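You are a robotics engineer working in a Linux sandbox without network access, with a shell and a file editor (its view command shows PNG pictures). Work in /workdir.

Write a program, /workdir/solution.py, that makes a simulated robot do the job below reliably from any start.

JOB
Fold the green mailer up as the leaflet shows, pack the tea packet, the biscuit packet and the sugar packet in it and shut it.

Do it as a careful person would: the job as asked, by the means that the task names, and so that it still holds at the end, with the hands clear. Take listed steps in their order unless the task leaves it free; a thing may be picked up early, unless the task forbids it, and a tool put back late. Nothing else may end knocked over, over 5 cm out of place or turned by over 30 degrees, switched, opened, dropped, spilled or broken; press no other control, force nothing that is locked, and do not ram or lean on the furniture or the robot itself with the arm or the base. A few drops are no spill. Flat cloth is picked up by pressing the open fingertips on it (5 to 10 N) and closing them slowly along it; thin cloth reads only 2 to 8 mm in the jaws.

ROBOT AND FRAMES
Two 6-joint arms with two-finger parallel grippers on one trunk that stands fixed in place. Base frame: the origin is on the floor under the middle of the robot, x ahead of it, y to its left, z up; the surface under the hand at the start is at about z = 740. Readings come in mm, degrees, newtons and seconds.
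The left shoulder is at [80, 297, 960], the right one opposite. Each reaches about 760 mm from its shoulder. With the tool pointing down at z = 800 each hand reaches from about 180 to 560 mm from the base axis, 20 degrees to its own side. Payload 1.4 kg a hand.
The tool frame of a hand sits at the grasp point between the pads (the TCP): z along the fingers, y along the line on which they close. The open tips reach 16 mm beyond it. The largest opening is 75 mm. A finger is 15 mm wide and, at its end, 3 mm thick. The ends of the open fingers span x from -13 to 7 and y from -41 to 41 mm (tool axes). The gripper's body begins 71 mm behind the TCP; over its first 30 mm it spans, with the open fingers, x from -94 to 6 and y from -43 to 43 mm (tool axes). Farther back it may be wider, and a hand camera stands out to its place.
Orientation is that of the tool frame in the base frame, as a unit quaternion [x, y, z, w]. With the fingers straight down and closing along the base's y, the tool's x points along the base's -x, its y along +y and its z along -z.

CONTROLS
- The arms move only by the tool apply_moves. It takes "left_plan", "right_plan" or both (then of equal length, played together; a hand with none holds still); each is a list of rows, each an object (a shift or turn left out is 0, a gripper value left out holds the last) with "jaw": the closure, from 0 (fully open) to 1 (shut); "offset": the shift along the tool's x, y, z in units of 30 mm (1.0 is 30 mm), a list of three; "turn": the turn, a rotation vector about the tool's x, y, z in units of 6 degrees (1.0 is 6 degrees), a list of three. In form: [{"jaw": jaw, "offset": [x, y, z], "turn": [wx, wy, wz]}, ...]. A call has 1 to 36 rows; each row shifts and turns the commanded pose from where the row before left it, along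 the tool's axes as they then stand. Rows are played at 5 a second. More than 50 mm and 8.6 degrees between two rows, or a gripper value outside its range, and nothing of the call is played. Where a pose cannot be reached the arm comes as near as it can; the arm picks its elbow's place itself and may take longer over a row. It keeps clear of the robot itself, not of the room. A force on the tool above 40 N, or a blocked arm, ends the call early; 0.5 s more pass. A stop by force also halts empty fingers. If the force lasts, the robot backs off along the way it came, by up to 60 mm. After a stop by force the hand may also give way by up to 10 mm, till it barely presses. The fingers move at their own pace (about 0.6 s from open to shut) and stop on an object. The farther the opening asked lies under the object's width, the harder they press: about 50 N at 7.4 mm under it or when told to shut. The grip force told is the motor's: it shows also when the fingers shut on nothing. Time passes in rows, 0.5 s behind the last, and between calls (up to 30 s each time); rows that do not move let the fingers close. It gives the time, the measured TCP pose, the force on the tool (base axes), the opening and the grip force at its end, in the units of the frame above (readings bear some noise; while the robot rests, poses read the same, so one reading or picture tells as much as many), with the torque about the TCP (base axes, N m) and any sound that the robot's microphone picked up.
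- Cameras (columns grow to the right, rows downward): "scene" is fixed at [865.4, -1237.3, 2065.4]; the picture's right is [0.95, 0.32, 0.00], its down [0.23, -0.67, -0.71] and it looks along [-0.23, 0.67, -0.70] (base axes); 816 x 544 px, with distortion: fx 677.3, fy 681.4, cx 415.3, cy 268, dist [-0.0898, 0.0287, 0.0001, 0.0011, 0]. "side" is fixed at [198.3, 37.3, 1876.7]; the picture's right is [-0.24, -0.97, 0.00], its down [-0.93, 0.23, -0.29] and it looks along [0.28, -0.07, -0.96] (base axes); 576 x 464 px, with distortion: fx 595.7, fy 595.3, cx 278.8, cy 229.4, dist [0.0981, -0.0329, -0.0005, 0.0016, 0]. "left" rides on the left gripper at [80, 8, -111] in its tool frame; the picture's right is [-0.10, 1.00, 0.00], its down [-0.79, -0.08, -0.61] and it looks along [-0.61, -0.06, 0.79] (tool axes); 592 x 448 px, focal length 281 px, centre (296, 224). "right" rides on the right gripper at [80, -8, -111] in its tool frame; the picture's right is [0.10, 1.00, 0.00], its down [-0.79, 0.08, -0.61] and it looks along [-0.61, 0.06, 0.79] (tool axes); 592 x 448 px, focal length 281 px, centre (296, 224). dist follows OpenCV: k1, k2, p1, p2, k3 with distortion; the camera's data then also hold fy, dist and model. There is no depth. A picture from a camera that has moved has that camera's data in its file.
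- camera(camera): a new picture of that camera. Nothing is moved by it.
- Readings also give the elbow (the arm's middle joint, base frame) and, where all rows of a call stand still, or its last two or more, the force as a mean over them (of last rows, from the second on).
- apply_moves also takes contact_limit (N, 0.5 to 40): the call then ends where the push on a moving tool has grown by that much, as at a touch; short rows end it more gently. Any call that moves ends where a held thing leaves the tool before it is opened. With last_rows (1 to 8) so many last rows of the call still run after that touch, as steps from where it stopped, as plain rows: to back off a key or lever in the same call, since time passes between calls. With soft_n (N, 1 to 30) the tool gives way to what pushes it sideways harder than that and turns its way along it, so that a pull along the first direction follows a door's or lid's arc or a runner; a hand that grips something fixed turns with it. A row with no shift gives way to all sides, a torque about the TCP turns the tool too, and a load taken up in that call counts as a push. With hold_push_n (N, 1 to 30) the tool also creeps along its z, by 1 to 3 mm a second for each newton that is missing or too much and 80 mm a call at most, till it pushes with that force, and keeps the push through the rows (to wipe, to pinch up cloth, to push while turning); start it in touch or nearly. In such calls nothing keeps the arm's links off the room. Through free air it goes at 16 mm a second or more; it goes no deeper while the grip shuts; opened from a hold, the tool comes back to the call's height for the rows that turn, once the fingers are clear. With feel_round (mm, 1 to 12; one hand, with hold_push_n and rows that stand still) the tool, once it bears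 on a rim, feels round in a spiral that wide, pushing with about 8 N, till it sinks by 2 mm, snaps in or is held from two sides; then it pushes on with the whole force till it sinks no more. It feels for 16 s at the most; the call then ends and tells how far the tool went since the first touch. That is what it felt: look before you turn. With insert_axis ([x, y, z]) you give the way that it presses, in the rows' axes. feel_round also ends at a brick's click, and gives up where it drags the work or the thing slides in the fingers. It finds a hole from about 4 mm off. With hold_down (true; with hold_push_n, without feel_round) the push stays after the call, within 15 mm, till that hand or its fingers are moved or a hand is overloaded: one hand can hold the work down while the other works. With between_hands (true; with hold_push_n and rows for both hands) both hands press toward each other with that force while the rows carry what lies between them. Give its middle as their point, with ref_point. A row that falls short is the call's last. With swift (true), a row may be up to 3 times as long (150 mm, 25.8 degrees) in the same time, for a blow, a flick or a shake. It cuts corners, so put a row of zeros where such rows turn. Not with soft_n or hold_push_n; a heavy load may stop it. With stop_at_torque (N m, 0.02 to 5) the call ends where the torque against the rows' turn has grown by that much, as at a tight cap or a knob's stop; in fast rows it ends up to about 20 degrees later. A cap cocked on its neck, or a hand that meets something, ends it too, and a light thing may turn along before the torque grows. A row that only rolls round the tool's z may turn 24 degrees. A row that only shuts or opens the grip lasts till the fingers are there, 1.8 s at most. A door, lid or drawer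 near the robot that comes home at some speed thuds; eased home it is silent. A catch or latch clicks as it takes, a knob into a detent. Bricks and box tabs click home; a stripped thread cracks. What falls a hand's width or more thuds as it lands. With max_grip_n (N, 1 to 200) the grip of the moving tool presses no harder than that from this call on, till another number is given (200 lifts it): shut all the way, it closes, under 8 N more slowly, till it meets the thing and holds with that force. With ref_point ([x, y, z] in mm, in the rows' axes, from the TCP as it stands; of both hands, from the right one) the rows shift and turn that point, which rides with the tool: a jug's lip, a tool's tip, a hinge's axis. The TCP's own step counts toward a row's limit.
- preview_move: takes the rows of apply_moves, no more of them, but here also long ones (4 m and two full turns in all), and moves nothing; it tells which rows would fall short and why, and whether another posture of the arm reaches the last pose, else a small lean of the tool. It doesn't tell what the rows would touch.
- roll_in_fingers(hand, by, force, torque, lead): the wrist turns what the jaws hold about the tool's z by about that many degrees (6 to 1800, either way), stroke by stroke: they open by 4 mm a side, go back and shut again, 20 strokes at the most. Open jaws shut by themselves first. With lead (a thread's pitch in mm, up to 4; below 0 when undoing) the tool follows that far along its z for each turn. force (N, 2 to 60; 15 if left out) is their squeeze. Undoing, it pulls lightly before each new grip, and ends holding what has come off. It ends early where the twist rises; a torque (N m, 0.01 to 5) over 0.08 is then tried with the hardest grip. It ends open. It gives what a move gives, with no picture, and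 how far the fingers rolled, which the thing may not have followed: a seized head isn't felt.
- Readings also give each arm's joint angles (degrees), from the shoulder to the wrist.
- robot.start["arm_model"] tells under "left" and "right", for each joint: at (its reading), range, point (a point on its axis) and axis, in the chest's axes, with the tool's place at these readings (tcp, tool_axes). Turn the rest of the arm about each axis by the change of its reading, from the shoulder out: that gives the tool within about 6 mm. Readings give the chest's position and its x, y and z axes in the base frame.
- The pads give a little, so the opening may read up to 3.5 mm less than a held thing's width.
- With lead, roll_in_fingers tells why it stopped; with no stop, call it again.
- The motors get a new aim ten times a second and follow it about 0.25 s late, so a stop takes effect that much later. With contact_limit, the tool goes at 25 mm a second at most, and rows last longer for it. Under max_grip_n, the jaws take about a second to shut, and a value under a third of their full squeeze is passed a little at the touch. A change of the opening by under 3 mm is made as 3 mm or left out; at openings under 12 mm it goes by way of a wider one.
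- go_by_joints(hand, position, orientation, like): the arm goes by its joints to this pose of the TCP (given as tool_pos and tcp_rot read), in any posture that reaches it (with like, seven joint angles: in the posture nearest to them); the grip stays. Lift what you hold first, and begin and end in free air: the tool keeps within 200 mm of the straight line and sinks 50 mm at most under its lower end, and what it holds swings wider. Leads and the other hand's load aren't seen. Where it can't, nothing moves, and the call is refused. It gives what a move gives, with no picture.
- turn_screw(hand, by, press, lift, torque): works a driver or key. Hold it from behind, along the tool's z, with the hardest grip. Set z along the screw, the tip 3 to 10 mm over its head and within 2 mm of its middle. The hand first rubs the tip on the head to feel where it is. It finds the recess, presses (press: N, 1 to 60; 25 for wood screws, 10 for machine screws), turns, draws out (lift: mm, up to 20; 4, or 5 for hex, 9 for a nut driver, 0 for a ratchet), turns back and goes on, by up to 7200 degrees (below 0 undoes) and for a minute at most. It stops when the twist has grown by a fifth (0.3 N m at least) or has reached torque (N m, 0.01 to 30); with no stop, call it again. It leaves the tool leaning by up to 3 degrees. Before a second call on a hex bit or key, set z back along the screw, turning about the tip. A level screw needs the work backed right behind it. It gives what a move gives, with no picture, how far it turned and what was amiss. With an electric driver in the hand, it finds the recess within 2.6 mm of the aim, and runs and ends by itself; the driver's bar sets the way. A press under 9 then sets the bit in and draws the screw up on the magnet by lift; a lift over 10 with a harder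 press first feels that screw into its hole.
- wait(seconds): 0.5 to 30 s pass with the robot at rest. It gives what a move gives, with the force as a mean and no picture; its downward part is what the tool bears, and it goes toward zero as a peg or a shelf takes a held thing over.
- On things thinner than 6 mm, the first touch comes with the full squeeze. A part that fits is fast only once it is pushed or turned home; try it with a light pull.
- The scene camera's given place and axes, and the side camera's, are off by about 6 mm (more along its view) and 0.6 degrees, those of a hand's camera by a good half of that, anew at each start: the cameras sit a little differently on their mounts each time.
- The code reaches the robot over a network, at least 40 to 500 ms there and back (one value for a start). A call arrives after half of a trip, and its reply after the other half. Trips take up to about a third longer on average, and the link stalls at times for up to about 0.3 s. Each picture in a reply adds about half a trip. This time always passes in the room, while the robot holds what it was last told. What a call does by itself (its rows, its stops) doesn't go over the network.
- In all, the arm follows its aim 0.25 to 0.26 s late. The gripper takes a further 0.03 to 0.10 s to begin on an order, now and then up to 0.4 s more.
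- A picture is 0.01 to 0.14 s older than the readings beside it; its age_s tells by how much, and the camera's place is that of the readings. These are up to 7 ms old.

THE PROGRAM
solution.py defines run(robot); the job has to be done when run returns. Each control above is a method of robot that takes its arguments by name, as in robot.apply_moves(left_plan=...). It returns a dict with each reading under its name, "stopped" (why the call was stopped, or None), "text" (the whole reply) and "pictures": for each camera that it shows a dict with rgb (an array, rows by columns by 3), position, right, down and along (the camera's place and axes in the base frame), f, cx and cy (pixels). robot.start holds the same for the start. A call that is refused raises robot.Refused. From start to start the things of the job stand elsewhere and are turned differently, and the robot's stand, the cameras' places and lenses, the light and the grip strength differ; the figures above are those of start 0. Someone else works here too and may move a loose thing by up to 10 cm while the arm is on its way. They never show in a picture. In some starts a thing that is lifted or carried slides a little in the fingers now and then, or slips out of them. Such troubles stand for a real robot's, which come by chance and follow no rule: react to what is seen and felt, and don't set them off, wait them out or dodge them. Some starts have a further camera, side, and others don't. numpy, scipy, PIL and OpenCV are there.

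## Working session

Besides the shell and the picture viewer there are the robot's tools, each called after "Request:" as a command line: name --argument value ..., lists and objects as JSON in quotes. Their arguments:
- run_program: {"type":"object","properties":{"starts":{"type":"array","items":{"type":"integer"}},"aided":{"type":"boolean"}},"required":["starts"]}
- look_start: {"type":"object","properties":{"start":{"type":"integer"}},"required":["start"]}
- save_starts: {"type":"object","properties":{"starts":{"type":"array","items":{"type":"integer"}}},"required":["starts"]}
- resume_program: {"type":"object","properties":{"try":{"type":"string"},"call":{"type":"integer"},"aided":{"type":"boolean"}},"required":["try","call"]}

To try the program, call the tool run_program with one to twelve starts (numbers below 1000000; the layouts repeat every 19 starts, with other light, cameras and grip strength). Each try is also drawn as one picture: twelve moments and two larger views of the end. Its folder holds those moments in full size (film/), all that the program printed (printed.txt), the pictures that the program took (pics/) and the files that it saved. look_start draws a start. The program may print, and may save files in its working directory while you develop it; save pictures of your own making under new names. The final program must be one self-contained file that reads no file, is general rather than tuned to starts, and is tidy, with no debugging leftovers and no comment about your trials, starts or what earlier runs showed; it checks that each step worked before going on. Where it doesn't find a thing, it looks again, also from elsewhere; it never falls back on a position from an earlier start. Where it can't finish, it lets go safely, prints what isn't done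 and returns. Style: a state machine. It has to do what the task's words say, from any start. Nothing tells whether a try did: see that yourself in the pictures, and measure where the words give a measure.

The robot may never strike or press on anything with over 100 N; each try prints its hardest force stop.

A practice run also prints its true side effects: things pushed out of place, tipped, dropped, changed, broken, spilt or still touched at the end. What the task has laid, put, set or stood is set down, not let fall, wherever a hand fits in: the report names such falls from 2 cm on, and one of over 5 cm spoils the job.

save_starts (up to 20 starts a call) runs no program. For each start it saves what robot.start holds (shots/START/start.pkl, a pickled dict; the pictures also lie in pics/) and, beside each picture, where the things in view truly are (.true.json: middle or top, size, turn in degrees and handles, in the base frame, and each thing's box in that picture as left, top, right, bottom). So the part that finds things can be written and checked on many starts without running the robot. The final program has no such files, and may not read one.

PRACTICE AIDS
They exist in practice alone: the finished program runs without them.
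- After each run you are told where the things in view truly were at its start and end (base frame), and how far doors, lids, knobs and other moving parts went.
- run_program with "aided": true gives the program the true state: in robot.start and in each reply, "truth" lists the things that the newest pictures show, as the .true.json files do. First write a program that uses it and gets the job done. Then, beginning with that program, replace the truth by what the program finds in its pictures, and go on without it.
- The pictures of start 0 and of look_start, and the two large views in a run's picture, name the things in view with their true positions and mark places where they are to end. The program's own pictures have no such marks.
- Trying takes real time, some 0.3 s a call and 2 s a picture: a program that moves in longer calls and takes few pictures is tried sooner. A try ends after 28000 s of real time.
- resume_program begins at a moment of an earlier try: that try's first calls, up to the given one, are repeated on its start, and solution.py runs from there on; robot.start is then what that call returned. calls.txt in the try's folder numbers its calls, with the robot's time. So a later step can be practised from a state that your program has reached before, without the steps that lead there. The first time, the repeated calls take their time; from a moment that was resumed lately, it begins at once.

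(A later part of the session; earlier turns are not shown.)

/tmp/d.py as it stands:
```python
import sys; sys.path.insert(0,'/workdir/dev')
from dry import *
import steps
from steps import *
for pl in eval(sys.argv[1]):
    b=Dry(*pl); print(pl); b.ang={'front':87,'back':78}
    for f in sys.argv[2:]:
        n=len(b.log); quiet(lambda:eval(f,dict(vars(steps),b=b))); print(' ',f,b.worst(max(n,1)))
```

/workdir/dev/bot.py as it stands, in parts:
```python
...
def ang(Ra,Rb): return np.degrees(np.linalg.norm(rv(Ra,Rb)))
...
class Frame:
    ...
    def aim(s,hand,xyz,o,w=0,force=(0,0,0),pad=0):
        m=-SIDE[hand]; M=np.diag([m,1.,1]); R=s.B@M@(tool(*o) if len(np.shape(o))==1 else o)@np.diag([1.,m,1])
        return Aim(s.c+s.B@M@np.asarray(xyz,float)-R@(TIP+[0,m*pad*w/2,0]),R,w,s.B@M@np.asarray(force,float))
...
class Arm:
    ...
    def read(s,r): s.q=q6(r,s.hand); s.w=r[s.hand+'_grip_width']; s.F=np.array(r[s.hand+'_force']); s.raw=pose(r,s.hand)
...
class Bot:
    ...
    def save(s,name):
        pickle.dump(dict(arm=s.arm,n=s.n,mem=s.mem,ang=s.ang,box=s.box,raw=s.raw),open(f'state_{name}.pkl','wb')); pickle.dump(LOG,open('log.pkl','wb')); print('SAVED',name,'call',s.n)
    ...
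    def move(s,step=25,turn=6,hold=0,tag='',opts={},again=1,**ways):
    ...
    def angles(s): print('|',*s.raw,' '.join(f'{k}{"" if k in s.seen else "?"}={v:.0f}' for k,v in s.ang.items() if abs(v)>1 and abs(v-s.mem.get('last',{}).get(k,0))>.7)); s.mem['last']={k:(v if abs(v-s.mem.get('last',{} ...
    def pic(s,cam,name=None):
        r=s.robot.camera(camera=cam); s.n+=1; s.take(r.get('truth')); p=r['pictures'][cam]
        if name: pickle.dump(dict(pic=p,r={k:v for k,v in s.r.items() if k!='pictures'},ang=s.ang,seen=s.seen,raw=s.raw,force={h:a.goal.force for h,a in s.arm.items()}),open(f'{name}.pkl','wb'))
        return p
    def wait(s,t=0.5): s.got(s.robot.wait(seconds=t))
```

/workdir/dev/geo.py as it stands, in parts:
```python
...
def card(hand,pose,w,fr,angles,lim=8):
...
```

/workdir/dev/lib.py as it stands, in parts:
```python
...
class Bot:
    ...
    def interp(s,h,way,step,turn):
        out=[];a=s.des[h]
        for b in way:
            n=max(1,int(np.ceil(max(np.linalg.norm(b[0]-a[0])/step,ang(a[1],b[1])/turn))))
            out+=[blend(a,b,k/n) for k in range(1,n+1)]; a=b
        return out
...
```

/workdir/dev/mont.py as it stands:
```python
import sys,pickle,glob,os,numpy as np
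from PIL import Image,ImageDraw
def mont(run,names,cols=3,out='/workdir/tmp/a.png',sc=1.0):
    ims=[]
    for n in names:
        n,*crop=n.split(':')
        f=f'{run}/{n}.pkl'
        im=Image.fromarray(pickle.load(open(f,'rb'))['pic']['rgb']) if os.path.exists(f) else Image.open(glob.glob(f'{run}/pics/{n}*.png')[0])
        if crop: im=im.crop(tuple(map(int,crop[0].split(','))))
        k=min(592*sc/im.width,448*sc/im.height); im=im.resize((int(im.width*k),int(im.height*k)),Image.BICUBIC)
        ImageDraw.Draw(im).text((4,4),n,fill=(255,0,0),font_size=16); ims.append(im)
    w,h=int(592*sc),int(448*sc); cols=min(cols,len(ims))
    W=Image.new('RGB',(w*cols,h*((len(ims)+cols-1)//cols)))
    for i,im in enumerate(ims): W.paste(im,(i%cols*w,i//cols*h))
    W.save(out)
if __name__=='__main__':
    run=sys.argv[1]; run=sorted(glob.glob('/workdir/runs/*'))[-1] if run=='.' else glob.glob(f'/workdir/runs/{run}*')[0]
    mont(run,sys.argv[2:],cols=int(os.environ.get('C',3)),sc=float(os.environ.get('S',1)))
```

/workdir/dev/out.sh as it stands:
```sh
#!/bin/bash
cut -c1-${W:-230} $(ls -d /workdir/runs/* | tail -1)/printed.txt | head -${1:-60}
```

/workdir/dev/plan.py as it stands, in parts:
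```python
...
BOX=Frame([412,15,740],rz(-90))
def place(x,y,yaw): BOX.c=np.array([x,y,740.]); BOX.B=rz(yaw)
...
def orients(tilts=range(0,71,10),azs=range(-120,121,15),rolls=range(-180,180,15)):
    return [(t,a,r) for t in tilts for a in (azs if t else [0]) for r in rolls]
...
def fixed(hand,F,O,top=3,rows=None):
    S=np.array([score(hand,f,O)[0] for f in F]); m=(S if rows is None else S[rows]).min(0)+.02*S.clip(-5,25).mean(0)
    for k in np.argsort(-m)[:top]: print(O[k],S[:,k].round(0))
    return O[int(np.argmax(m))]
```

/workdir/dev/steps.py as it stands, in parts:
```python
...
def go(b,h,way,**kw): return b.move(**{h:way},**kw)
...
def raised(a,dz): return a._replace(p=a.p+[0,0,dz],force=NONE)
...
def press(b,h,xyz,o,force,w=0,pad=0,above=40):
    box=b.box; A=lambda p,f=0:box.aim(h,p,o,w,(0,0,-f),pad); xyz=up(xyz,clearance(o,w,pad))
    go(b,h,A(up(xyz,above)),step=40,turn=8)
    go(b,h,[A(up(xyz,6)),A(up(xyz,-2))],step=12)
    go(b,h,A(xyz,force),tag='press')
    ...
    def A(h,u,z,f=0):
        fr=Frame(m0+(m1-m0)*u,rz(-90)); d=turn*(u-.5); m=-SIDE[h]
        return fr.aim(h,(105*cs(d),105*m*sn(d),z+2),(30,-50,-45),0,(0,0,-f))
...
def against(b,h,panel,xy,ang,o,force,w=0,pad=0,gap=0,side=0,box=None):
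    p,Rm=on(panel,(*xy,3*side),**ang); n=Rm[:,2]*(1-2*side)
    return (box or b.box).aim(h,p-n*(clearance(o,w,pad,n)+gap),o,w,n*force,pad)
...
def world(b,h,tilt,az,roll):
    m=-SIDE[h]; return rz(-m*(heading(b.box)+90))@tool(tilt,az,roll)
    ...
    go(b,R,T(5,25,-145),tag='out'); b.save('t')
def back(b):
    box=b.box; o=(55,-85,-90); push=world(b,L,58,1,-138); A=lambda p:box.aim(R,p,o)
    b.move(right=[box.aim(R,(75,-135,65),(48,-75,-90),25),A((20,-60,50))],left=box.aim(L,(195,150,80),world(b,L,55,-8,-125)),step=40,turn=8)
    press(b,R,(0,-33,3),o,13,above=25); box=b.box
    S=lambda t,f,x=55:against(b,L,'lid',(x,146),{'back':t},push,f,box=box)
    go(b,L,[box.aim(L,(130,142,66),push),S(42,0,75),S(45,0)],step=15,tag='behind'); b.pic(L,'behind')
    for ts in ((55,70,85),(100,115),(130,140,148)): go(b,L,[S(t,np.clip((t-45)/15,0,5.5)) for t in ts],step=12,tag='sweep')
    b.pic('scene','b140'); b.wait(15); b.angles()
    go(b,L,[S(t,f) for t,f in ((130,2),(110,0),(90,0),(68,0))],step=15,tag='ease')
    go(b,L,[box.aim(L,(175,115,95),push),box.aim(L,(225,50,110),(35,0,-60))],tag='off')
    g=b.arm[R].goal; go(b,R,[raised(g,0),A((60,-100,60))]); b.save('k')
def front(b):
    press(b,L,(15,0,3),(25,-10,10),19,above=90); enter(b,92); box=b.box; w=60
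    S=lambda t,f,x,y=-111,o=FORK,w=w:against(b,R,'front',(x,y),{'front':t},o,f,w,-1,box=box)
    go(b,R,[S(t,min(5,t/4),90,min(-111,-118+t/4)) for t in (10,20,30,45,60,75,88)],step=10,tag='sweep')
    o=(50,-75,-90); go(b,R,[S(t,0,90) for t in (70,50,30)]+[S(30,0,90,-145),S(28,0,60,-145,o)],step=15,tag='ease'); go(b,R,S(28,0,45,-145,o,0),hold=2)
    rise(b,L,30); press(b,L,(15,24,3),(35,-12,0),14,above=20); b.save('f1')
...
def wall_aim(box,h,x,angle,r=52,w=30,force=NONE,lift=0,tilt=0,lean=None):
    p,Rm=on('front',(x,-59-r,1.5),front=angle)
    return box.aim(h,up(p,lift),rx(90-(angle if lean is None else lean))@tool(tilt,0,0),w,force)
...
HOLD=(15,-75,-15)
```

```bash
cd /workdir; python3 - <<'E'
s=open('dev/steps.py').read()
i=s.index('def back(b'); j=s.index('def front(b')
s=s[:i]+'''def back(b):
    box=b.box; o=(55,-85,-90); push=world(b,L,58,1,-138); A=lambda p:box.aim(R,p,o)
    b.move(right=[box.aim(R,(75,-135,65),(48,-75,-90),25),A((20,-60,50))],left=box.aim(L,(195,150,80),world(b,L,55,-8,-125)),step=40,turn=8)
    press(b,R,(0,-31,3),o,13,above=25); box=b.box
    def S(t,f,x=55):
        a=against(b,L,'lid',(x,143),{'back':t,'lid':min(0,(142-t)*1.8)},world(b,L,np.interp(t,(90,150),(58,48)),1,-138),0,box=box)
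        return a._replace(force=against(b,L,'back',(x,120),{'back':t},push,f,box=box).force)
    go(b,L,[box.aim(L,(130,142,66),push),S(42,0,75),S(45,0)],step=15,tag='behind')
    for ts in ((55,70,85),(100,115),(130,140),(150,158),(164,170)): go(b,L,[S(t,np.interp(t,(45,130,142,170),(0,5.5,6,10))) for t in ts],step=10,tag='sweep'); b.pic('scene',f'b{ts[-1]}')
    b.wait(15); b.angles()
    go(b,L,[S(t,f) for t,f in ((155,6),(140,3.5),(120,1.5),(100,0),(80,0))],step=15,tag='ease')
    go(b,L,[box.aim(L,(175,115,95),push),box.aim(L,(225,50,110),(35,0,-60))],tag='off')
    g=b.arm[R].goal; go(b,R,[raised(g,0),A((60,-100,60))]); b.save('k')
'''+s[j:]
open('dev/steps.py','w').write(s)
E
python3 /tmp/d.py "[(412,45,-50)]" "back(b)"
cat > solution.py <<'E'
import sys; sys.path.insert(0,'/workdir/dev')
from steps import *
def run(robot):
    b=Bot(robot,('036','t'))
    back(b); b.pic('scene','e'); print(b.ang)
E
```

```text
(412, 45, -50)
  back(b) joint 19@11off  board 26@11off  leaf 99@1go:9  hands 57@9sweep  dp 84@3press  
```

Request:
resume_program --try "036_start12" --call 59 --aided true

```text
start 12: the program ran to its end; ended at 181 s after 20 calls; force stops 0; side effects: none; picture: runs/042_start12/film.png
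truly, at the start (base frame, mm): green mailer middle [408.0, 50.0, 741.0], turned -90.0 degrees; tea packet middle [303.0, 476.0, 748.0], turned 45.0 degrees; green mailer inside top [412.0, 50.0, 743.0], turned -90.0 degrees; biscuit packet middle [433.0, 354.0, 748.0], turned -27.0 degrees; sugar packet middle [297.0, -202.0, 748.0], turned -116.0 degrees; green mailer right front ear middle [314.0, -67.0, 741.0], turned to -0.0 degrees (shut 90.0, open 0.0); green mailer front wall middle [313.0, 49.0, 741.0], turned to -0.0 degrees (shut 90.0, open 0.0); green mailer right outer wall middle [408.0, -80.0, 741.0], turned to -0.0 degrees (shut 90.0, open 0.0); green mailer left inner wall middle [407.0, 259.0, 741.0], turned to 0.0 degrees (shut 90.0, open 0.0); green mailer right wall top middle [408.0, -120.0, 741.0], turned to 0.0 degrees (shut 90.0, open 0.0); green mailer left wall top middle [407.0, 220.0, 741.0], turned to 0.0 degrees (shut 90.0, open 0.0); green mailer left front ear middle [313.0, 166.0, 741.0], turned to -0.0 degrees (shut 90.0, open 0.0); green mailer right inner wall middle [408.0, -159.0, 741.0], turned to 0.0 degrees (shut 90.0, open 0.0); green mailer left outer wall middle [407.0, 180.0, 741.0], turned to -0.0 degrees (shut 90.0, open 0.0); green mailer right back ear middle [502.0, -66.0, 741.0], turned to 0.0 degrees (shut 90.0, open 0.0); green mailer back wall middle [503.0, 50.0, 741.0], turned to -0.0 degrees (shut 90.0, open 0.0)
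truly, at the end (base frame, mm): green mailer middle [409.0, 47.0, 741.0], turned -50.0 degrees; tea packet middle [303.0, 476.0, 748.0], turned 45.0 degrees; green mailer inside top [412.0, 49.0, 743.0], turned -50.0 degrees; biscuit packet middle [468.0, 452.0, 748.0], turned 0.0 degrees; sugar packet middle [403.0, -396.0, 748.0], turned 180.0 degrees; green mailer right front ear middle [410.0, -102.0, 749.0], turned to 14.9 degrees (shut 90.0, open 0.0); green mailer front wall middle [335.0, -14.0, 742.0], turned to 0.4 degrees (shut 90.0, open 0.0); green mailer left lid wing middle [395.0, 177.0, 871.0], turned to 0.2 degrees (shut 90.0, open 0.0); green mailer left inner wall middle [276.0, 208.0, 742.0], turned to -0.0 degrees (shut 90.0, open 0.0); green mailer left wall top middle [301.0, 178.0, 742.0], turned to -0.1 degrees (shut 90.0, open 0.0); green mailer left back ear middle [390.0, 180.0, 776.0], turned to -22.4 degrees (shut 90.0, open 0.0); green mailer right outer wall middle [492.0, -53.0, 742.0], turned to 0.1 degrees (shut 90.0, open 0.0); green mailer left outer wall middle [326.0, 147.0, 742.0], turned to 0.1 degrees (shut 90.0, open 0.0); green mailer right wall top middle [517.0, -84.0, 742.0], turned to 0.0 degrees (shut 90.0, open 0.0); green mailer back wall middle [455.0, 85.0, 778.0], turned to 88.3 degrees (shut 90.0, open 0.0); green mailer left front ear middle [262.0, 77.0, 742.0], turned to 0.1 degrees (shut 90.0, open 0.0)
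truly, parts that move: green mailer right front ear turns from 90 (shut) to 0 (open) degrees: -0 at the start, -0 to 22.8 on the way, 14.9 at the end; green mailer front wall turns from 90 (shut) to 0 (open) degrees: -0 at the start, -0 to 4.2 on the way, 0.4 at the end; green mailer right outer wall turns from 90 (shut) to 0 (open) degrees: -0 at the start, -0 to 0.1 on the way, 0.1 at the end; green mailer left inner wall turns from 90 (shut) to 0 (open) degrees: 0 at the start, 0 to 0 on the way, -0 at the end; green mailer right wall top turns from 90 (shut) to 0 (open) degrees: 0 at the start, 0 to 0.1 on the way, 0 at the end; green mailer left wall top turns from 90 (shut) to 0 (open) degrees: 0 at the start, -0.1 to 0 on the way, -0.1 at the end; green mailer left front ear turns from 90 (shut) to 0 (open) degrees: -0 at the start, -0 to 0.1 on the way, 0.1 at the end; green mailer right inner wall turns from 90 (shut) to 0 (open) degrees: 0 at the start, 0 to 0 on the way, 0 at the end
63 press r at[ -1.  -33.2   1.7] e[-1.  -2.2 -3.5] F[-0.6  2.9  6.5] w0 | [410.0, 50.0, 741.0] -52.0 0 back=53
64 behind l at[ 54.4 123.4  51.6] e[-0.6 -0.4 -3.8] F[ 1.4 -1.7  1. ] w0 | [410.0, 50.0, 741.0] -52.0 0 
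65 sweep l at[53.1 69.  82.2] e[-1.9 -4.8 -2.3] F[-0.2  5.  -1.5] w0 | [410.0, 50.0, 741.0] -52.0 0 back=87
67 sweep l at[55.1 21.3 74.7] e[ 0.1 -7.7 -5.5] F[-0.9  3.3 -1.1] w0 | [410.0, 50.0, 741.0] -52.0 0 back=121
69 sweep l at[55.4  1.5 59.9] e[0.2 1.9 1.3] F[2.3 6.4 4.3] w0 | [409.0, 49.0, 741.0] -51.0 0 back=138 bearL=-5 lid=-5
71 sweep l at[56.  -3.9 52. ] e[-0.1  4.7 11.4] F[ 6.3  8.4 13.3] w0 | [409.0, 48.0, 741.0] -51.0 0 back=144 bearL=-18 lid=-13
73 sweep l at[55.9 -6.9 45.4] e[-1.   2.6 18.7] F[ 6.   6.8 17.5] w0 | [409.0, 47.0, 741.0] -51.0 0 back=149 bearL=-33 lid=-20
| [409.0, 47.0, 741.0] -50.0 0 bearR=-46 back=152 bearL=-42 lid=-24
76 ease l at[53.  85.  81.1] e[-0.8 -0.6 -1.8] F[ 0.7 -2.8  2.3] w0 | [409.0, 47.0, 741.0] -50.0 0 bearR=-25 back=88 bearL=-22 lid=-9 tuck=-1
77 off l at[225.   59.6 108.5] e[ 0.2 -1.  -1.5] F[ 0.1  2.3 -1.3] w0 | [409.0, 47.0, 741.0] -50.0 0 
SAVED k call 78
{'fearR': 14.9, 'front': 0.4, 'outerR': 0.1, 'innerL': -0.0, 'topR': 0.0, 'topL': -0.1, 'fearL': 0.1, 'innerR': 0.0, 'outerL': 0.1, 'bearR': -24.8, 'back': 88.3, 'bearL': -22.4, 'wingL': 0.2, 'lid': -9.1, 'wingR': 0.1, 'tuck': -1.3}
```

```bash
cd /workdir; W=260 dev/out.sh 5; K=330,130,630,360; python3 dev/mont.py . b140:$K b170:$K e:$K
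```

```text
63 press r at[ -1.  -33.2   1.7] e[-1.  -2.2 -3.5] F[-0.6  2.9  6.5] w0 | [410.0, 50.0, 741.0] -52.0 0 back=53
64 behind l at[ 54.4 123.4  51.6] e[-0.6 -0.4 -3.8] F[ 1.4 -1.7  1. ] w0 | [410.0, 50.0, 741.0] -52.0 0 
65 sweep l at[53.1 69.  82.2] e[-1.9 -4.8 -2.3] F[-0.2  5.  -1.5] w0 | [410.0, 50.0, 741.0] -52.0 0 back=87
67 sweep l at[55.1 21.3 74.7] e[ 0.1 -7.7 -5.5] F[-0.9  3.3 -1.1] w0 | [410.0, 50.0, 741.0] -52.0 0 back=121
69 sweep l at[55.4  1.5 59.9] e[0.2 1.9 1.3] F[2.3 6.4 4.3] w0 | [409.0, 49.0, 741.0] -51.0 0 back=138 bearL=-5 lid=-5
```

View /workdir/tmp/a.png

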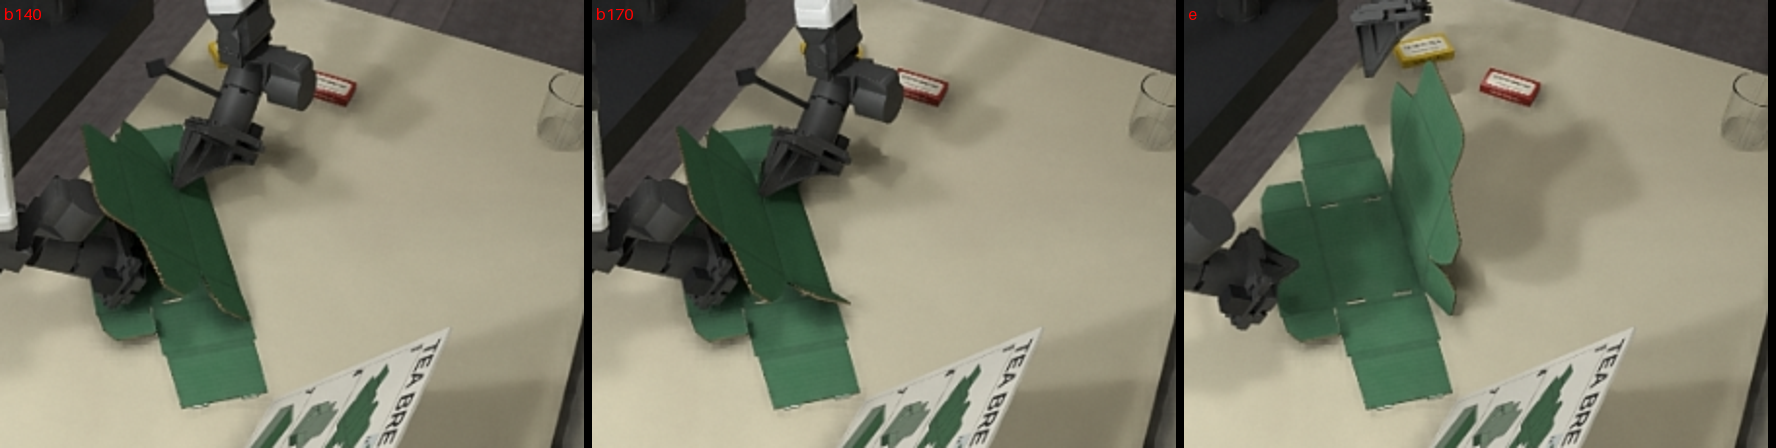

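```bash
cd /workdir; cat > solution.py <<'E'
import sys; sys.path.insert(0,'/workdir/dev')
from steps import *
def run(robot):
    b=Bot(robot,('039','earsl')); print(b.ang['front'])
    go(b,R,b.box.aim(R,(140,-100,130),(20,-60,-30)),step=40,turn=8)
    go(b,L,b.box.aim(L,(130,10,150),HOLD),step=40,turn=8)
    press(b,L,(55,10,3),(20,0,0),12,above=110); box=b.box
    A=lambda t,side,gap=0,f=0:against(b,R,'front',(62,-117),{'front':t},(0,0,0),f,44,0,gap,box=box)
    W=lambda t,**k:wall_aim(box,R,62,t,lean=90,r=58,**k)
    go(b,R,W(82,w=50,lift=60),step=40,turn=8); go(b,R,W(82,w=50),tag='straddle')
    def nudge(t,s):
        a=W(t,w=50); a=a._replace(p=a.p+box.B@[0,s*23.5,0]); go(b,R,[a,a._replace(force=box.B@[0,s*1.5,0])],step=5,hold=2); x=b.ang['front']
        b.wait(3); y=b.ang['front']; go(b,R,W(80,w=50),step=8); z=b.ang['front']; b.wait(3); print(t,s,x,y,'->',z,b.ang['front'])
    nudge(88,1); nudge(96,1); nudge(76,-1); nudge(96,1); nudge(70,-1); nudge(96,1); nudge(96,1)
E
```

```text
(no output)
```

Request:
resume_program --try "039_start12" --call 175 --aided true

```text
start 12: the program crashed; ended at 461 s after 7 calls; force stops 0; side effects: tp box is still touched; picture: runs/043_start12/film.png
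truly, at the start (base frame, mm): green mailer middle [408.0, 50.0, 741.0], turned -90.0 degrees; tea packet middle [303.0, 476.0, 748.0], turned 45.0 degrees; green mailer inside top [412.0, 50.0, 743.0], turned -90.0 degrees; biscuit packet middle [433.0, 354.0, 748.0], turned -27.0 degrees; sugar packet middle [297.0, -202.0, 748.0], turned -116.0 degrees; green mailer right front ear middle [314.0, -67.0, 741.0], turned to -0.0 degrees (shut 90.0, open 0.0); green mailer front wall middle [313.0, 49.0, 741.0], turned to -0.0 degrees (shut 90.0, open 0.0); green mailer right outer wall middle [408.0, -80.0, 741.0], turned to -0.0 degrees (shut 90.0, open 0.0); green mailer left inner wall middle [407.0, 259.0, 741.0], turned to 0.0 degrees (shut 90.0, open 0.0); green mailer right wall top middle [408.0, -120.0, 741.0], turned to 0.0 degrees (shut 90.0, open 0.0); green mailer left wall top middle [407.0, 220.0, 741.0], turned to 0.0 degrees (shut 90.0, open 0.0); green mailer left front ear middle [313.0, 166.0, 741.0], turned to -0.0 degrees (shut 90.0, open 0.0); green mailer right inner wall middle [408.0, -159.0, 741.0], turned to 0.0 degrees (shut 90.0, open 0.0); green mailer left outer wall middle [407.0, 180.0, 741.0], turned to -0.0 degrees (shut 90.0, open 0.0); green mailer right back ear middle [502.0, -66.0, 741.0], turned to 0.0 degrees (shut 90.0, open 0.0); green mailer back wall middle [503.0, 50.0, 741.0], turned to -0.0 degrees (shut 90.0, open 0.0)
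truly, at the end (base frame, mm): green mailer middle [399.0, 10.0, 741.0], turned -89.0 degrees; tea packet middle [303.0, 476.0, 748.0], turned 45.0 degrees; green mailer inside top [403.0, 10.0, 743.0], turned -89.0 degrees; biscuit packet middle [468.0, 452.0, 748.0], turned 0.0 degrees; sugar packet middle [403.0, -396.0, 748.0], turned 180.0 degrees; green mailer left back ear middle [444.0, 107.0, 783.0], turned to 74.8 degrees (shut 90.0, open 0.0); green mailer left front ear middle [360.0, 102.0, 780.0], turned to 84.3 degrees (shut 90.0, open 0.0); green mailer left outer wall middle [398.0, 140.0, 741.0], turned to 0.0 degrees (shut 90.0, open 0.0); green mailer back wall middle [470.0, 10.0, 776.0], turned to 71.5 degrees (shut 90.0, open 0.0); green mailer front wall middle [335.0, 9.0, 777.0], turned to 81.6 degrees (shut 90.0, open 0.0); green mailer right front ear middle [362.0, -83.0, 780.0], turned to 84.0 degrees (shut 90.0, open 0.0); green mailer left wall top middle [398.0, 180.0, 742.0], turned to 0.7 degrees (shut 90.0, open 0.0); green mailer left lid wing middle [498.0, 120.0, 865.0], turned to 0.1 degrees (shut 90.0, open 0.0); green mailer left inner wall middle [397.0, 219.0, 742.0], turned to -0.1 degrees (shut 90.0, open 0.0); green mailer right back ear middle [446.0, -85.0, 783.0], turned to 77.9 degrees (shut 90.0, open 0.0); green mailer lid middle [499.0, 11.0, 865.0], turned to 0.3 degrees (shut 90.0, open 0.0)
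truly, parts that move: green mailer right front ear turns from 90 (shut) to 0 (open) degrees: -0 at the start, -0 to 84.1 on the way, 84 at the end; green mailer front wall turns from 90 (shut) to 0 (open) degrees: -0 at the start, -0 to 81.6 on the way, 81.6 at the end; green mailer right outer wall turns from 90 (shut) to 0 (open) degrees: -0 at the start, -0 to -0 on the way, 0 at the end; green mailer left inner wall turns from 90 (shut) to 0 (open) degrees: 0 at the start, -0.1 to 0 on the way, -0.1 at the end; green mailer right wall top turns from 90 (shut) to 0 (open) degrees: 0 at the start, 0 to 0.5 on the way, 0.5 at the end; green mailer left wall top turns from 90 (shut) to 0 (open) degrees: 0 at the start, 0 to 0.7 on the way, 0.7 at the end; green mailer left front ear turns from 90 (shut) to 0 (open) degrees: -0 at the start, -0 to 84.3 on the way, 84.3 at the end; green mailer right inner wall turns from 90 (shut) to 0 (open) degrees: 0 at the start, 0 to 0 on the way, 0 at the end
81.6
180 press l at[56.3 11.1  6.1] e[1.3 1.1 0.1] F[ 0.2  1.5 13.2] w0 | [399.0, 10.0, 741.0] -89.0 0 
  ! right hand out of reach, approached as far as the arm can: row 15 (row 15: the arm would meet the other arm; short by 4.0 mm and 2.0 degrees) | the ri
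  halt left [55.7  9.5  5.8] [ 0.7 -0.  15.4] [0.03, 0.04, -0.05] 0.0
  halt right [ 72.9 -65.1 126.3] [ 4.4 -1.7  0.1] [0.04, 0.04, -0.05] 50.0
Traceback (most recent call last):
  File "solution.py", line 10, in run
    go(b,R,W(82,w=50,lift=60),step=40,turn=8); go(b,R,W(82,w=50),tag='straddle')
    ~~^^^^^^^^^^^^^^^^^^^^^^^^^^^^^^^^^^^^^^^
  File "/workdir/dev/steps.py", line 9, in go
    def go(b,h,way,**kw): return b.move(**{h:way},**kw)
                                 ~~~~~~^^^^^^^^^^^^^^^^
  File "/workdir/dev/bot.py", line 115, in move
    if not(again and why and 'passed its limit' in why): raise Halt(why or 'out of reach')
                                                         ^^^^^^^^^^^^^^^^^^^^^^^^^^^^^^^^^
bot.Halt: out of reach
```

```bash
cd /workdir; cat >> dev/steps.py <<'E'
def nudge(b):
    press(b,L,(55,10,3),(20,0,0),12,above=110); box=b.box; o=(45,-60,-90)
    A=lambda t,f=0:against(b,R,'front',(50,-117),{'front':t},o,f,box=box)
    go(b,R,[raised(A(65),60),A(65)],step=30,turn=8)
    for t in (88,96,100,100):
        go(b,R,[A(80),A(t,1.5)],step=5,hold=2); x=b.ang['front']; b.wait(3); y=b.ang['front']; go(b,R,A(70),step=8); z=b.ang['front']; b.wait(3); print(t,x,y,'->',z,b.ang['front'],b.ang['fearR'])
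E
python3 /tmp/d.py "[(399,10,-89)]" "go(b,R,b.box.aim(R,(140,-100,130),(20,-60,-30)),step=40,turn=8)" "nudge(b)"
cat > solution.py <<'E'
import sys; sys.path.insert(0,'/workdir/dev')
from steps import *
def run(robot):
    b=Bot(robot,('039','earsl')); print(b.ang['front'])
    go(b,R,b.box.aim(R,(140,-100,130),(20,-60,-30)),step=40,turn=8)
    go(b,L,b.box.aim(L,(130,10,150),HOLD),step=40,turn=8)
    nudge(b)
E
```

```text
(399, 10, -89)Traceback (most recent call last):
  File "/tmp/d.py", line 8, in <module>
    n=len(b.log); quiet(lambda:eval(f,dict(vars(steps),b=b))); print(' ',f,b.worst(max(n,1)))
                                                                           ~~~~~~~^^^^^^^^^^
  File "/workdir/dev/dry.py", line 34, in worst
    i=start+int(np.argmin([r[k]*(-1 if k=='dp' else 1) for _,r in s.log[start:]])); out+=f'{k} {s.log[i][1][k]:.0f}@{i}{s.log[i][0]}  '
                ~~~~~~~~~^^^^^^^^^^^^^^^^^^^^^^^^^^^^^^^^^^^^^^^^^^^^^^^^^^^^^^^^
    return _wrapfunc(a, 'argmin', axis=axis, out=out, **kwds)
    return _wrapit(obj, method, *args, **kwds)
    result = getattr(arr, method)(*args, **kwds)
ValueError: attempt to get argmin of an empty sequence
```

Request:
resume_program --try "039_start12" --call 175 --aided true

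```text
start 12: the program ran to its end; ended at 508 s after 22 calls; force stops 0; side effects: tp box is still touched; picture: runs/044_start12/film.png
truly, at the start (base frame, mm): green mailer middle [408.0, 50.0, 741.0], turned -90.0 degrees; tea packet middle [303.0, 476.0, 748.0], turned 45.0 degrees; green mailer inside top [412.0, 50.0, 743.0], turned -90.0 degrees; biscuit packet middle [433.0, 354.0, 748.0], turned -27.0 degrees; sugar packet middle [297.0, -202.0, 748.0], turned -116.0 degrees; green mailer right front ear middle [314.0, -67.0, 741.0], turned to -0.0 degrees (shut 90.0, open 0.0); green mailer front wall middle [313.0, 49.0, 741.0], turned to -0.0 degrees (shut 90.0, open 0.0); green mailer right outer wall middle [408.0, -80.0, 741.0], turned to -0.0 degrees (shut 90.0, open 0.0); green mailer left inner wall middle [407.0, 259.0, 741.0], turned to 0.0 degrees (shut 90.0, open 0.0); green mailer right wall top middle [408.0, -120.0, 741.0], turned to 0.0 degrees (shut 90.0, open 0.0); green mailer left wall top middle [407.0, 220.0, 741.0], turned to 0.0 degrees (shut 90.0, open 0.0); green mailer left front ear middle [313.0, 166.0, 741.0], turned to -0.0 degrees (shut 90.0, open 0.0); green mailer right inner wall middle [408.0, -159.0, 741.0], turned to 0.0 degrees (shut 90.0, open 0.0); green mailer left outer wall middle [407.0, 180.0, 741.0], turned to -0.0 degrees (shut 90.0, open 0.0); green mailer right back ear middle [502.0, -66.0, 741.0], turned to 0.0 degrees (shut 90.0, open 0.0); green mailer back wall middle [503.0, 50.0, 741.0], turned to -0.0 degrees (shut 90.0, open 0.0)
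truly, at the end (base frame, mm): green mailer middle [400.0, 10.0, 741.0], turned -89.0 degrees; tea packet middle [303.0, 476.0, 748.0], turned 45.0 degrees; green mailer inside top [404.0, 10.0, 743.0], turned -89.0 degrees; biscuit packet middle [468.0, 452.0, 748.0], turned 0.0 degrees; sugar packet middle [403.0, -396.0, 748.0], turned 180.0 degrees; green mailer left back ear middle [444.0, 107.0, 783.0], turned to 74.8 degrees (shut 90.0, open 0.0); green mailer left front ear middle [364.0, 102.0, 778.0], turned to 84.3 degrees (shut 90.0, open 0.0); green mailer left outer wall middle [398.0, 140.0, 741.0], turned to 0.0 degrees (shut 90.0, open 0.0); green mailer front wall middle [339.0, 9.0, 778.0], turned to 87.5 degrees (shut 90.0, open 0.0); green mailer right front ear middle [367.0, -83.0, 778.0], turned to 84.0 degrees (shut 90.0, open 0.0); green mailer back wall middle [471.0, 11.0, 776.0], turned to 71.5 degrees (shut 90.0, open 0.0); green mailer left wall top middle [398.0, 180.0, 742.0], turned to 0.7 degrees (shut 90.0, open 0.0); green mailer right outer wall middle [402.0, -120.0, 741.0], turned to -0.0 degrees (shut 90.0, open 0.0); green mailer right back ear middle [447.0, -85.0, 783.0], turned to 77.8 degrees (shut 90.0, open 0.0); green mailer left lid wing middle [498.0, 120.0, 865.0], turned to 0.1 degrees (shut 90.0, open 0.0); green mailer left inner wall middle [397.0, 219.0, 742.0], turned to -0.1 degrees (shut 90.0, open 0.0)
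truly, parts that move: green mailer right front ear turns from 90 (shut) to 0 (open) degrees: -0 at the start, -0 to 84.1 on the way, 84 at the end; green mailer front wall turns from 90 (shut) to 0 (open) degrees: -0 at the start, -0 to 92.3 on the way, 87.5 at the end; green mailer right outer wall turns from 90 (shut) to 0 (open) degrees: -0 at the start, -0 to -0 on the way, -0 at the end; green mailer left inner wall turns from 90 (shut) to 0 (open) degrees: 0 at the start, -0.1 to 0 on the way, -0.1 at the end; green mailer right wall top turns from 90 (shut) to 0 (open) degrees: 0 at the start, 0 to 0.5 on the way, 0.5 at the end; green mailer left wall top turns from 90 (shut) to 0 (open) degrees: 0 at the start, 0 to 0.7 on the way, 0.7 at the end; green mailer left front ear turns from 90 (shut) to 0 (open) degrees: -0 at the start, -0 to 84.3 on the way, 84.3 at the end; green mailer right inner wall turns from 90 (shut) to 0 (open) degrees: 0 at the start, 0 to 0 on the way, 0 at the end
81.6
180 press l at[56.1 10.8  5.7] e[ 1.1  0.8 -0.2] F[-0.1  1.1 13.3] w0 | [399.0, 10.0, 741.0] -89.0 0 
88 91.3 91.7 -> 87.5 87.5 84.0
96 92.3 92.3 -> 87.5 87.5 84.0
100 92.3 92.3 -> 87.5 87.5 84.0
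100 92.3 92.3 -> 87.5 87.5 84.0
```

```bash
cd /workdir; cat > /tmp/p.py <<'E'
import sys; sys.path.insert(0,'/workdir/dev')
from plan import *
import plan
from steps import *
place(400,10,-90)
ang={'front':90,'back':90,'fearR':82,'fearL':85,'bearR':82,'bearL':85,'outerL':50,'topL':12,'innerL':5}
for y in (26,-30):
    F=[dict(xyz=(84,y,z),ang=ang,ignore=('fearR','bearR')) for z in (68,90)]
    fixed(R,F,orients(range(55,76,5),range(-90,31,15),range(-180,180,15)),top=5)
for n,y,o in (('b',26,(60,-30,-90)),('b',26,(65,-45,-90)),('f',-30,(60,-30,-90)),('f',-30,(60,-15,-90))):
    a=BOX.aim(R,(84,y,68),o); print(n,o,round(ik(R,a.p,a.R)[1]),{n:(float(v[0]),v[1]) for n,v in geo.card(R,a[:2],0,(BOX.c,BOX.B),ang,lim=20).items()})
E
time python3 /tmp/p.py
```

```text
(55, -90, 0) [34. 34.]
(55, -90, -15) [31. 32.]
(60, -90, 0) [30. 31.]
(60, -90, -15) [29. 29.]
(55, -75, 0) [29. 30.]
(55, 0, 15) [30. 30.]
(55, 0, 0) [30. 30.]
(55, -15, 0) [28. 29.]
(55, -15, -15) [28. 31.]
(60, -15, -120) [29. 28.]
b (60, -30, -90) 41 {'bearR': (-1.3, 'f-0'), 'wingR': (5.2, 'body')}
b (65, -45, -90) 22 {'fearR': (17.2, 'f-1'), 'bearR': (-1.3, 'f-0')}
f (60, -30, -90) 27 {'front': (14.8, 'f-0'), 'fearR': (-1.2, 'f-0')}
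f (60, -15, -90) 37 {'front': (19.0, 'f-0'), 'fearR': (-1.1, 'f-0'), 'wingR': (8.0, 'body')}
real	0m2.596s
user	0m2.364s
sys	0m0.333s
```

```bash
cd /workdir; ls; ls dev; wc -l dev/*.py; cat solution.py; ls /tmp/d.py; ls runs | tail -5
```

```text
dev
pics
runs
shots
solution.py
start0
tmp
__pycache__
avg.py
bot.py
calfit.py
calfit2.py
common.py
dry.py
geo.py
herr.py
kin.py
lib.py
m.py
model.py
mont.py
out.sh
plan.py
steps.py
   20 dev/avg.py
  150 dev/bot.py
   29 dev/calfit.py
   25 dev/calfit2.py
   21 dev/common.py
   37 dev/dry.py
   82 dev/geo.py
   18 dev/herr.py
   39 dev/kin.py
  108 dev/lib.py
   11 dev/m.py
   72 dev/model.py
   18 dev/mont.py
   91 dev/plan.py
  203 dev/steps.py
  924 total
import sys; sys.path.insert(0,'/workdir/dev')
from steps import *
def run(robot):
    b=Bot(robot,('039','earsl')); print(b.ang['front'])
    go(b,R,b.box.aim(R,(140,-100,130),(20,-60,-30)),step=40,turn=8)
    go(b,L,b.box.aim(L,(130,10,150),HOLD),step=40,turn=8)
    nudge(b)
/tmp/d.py
040_start12
041_start12
042_start12
043_start12
044_start12
```

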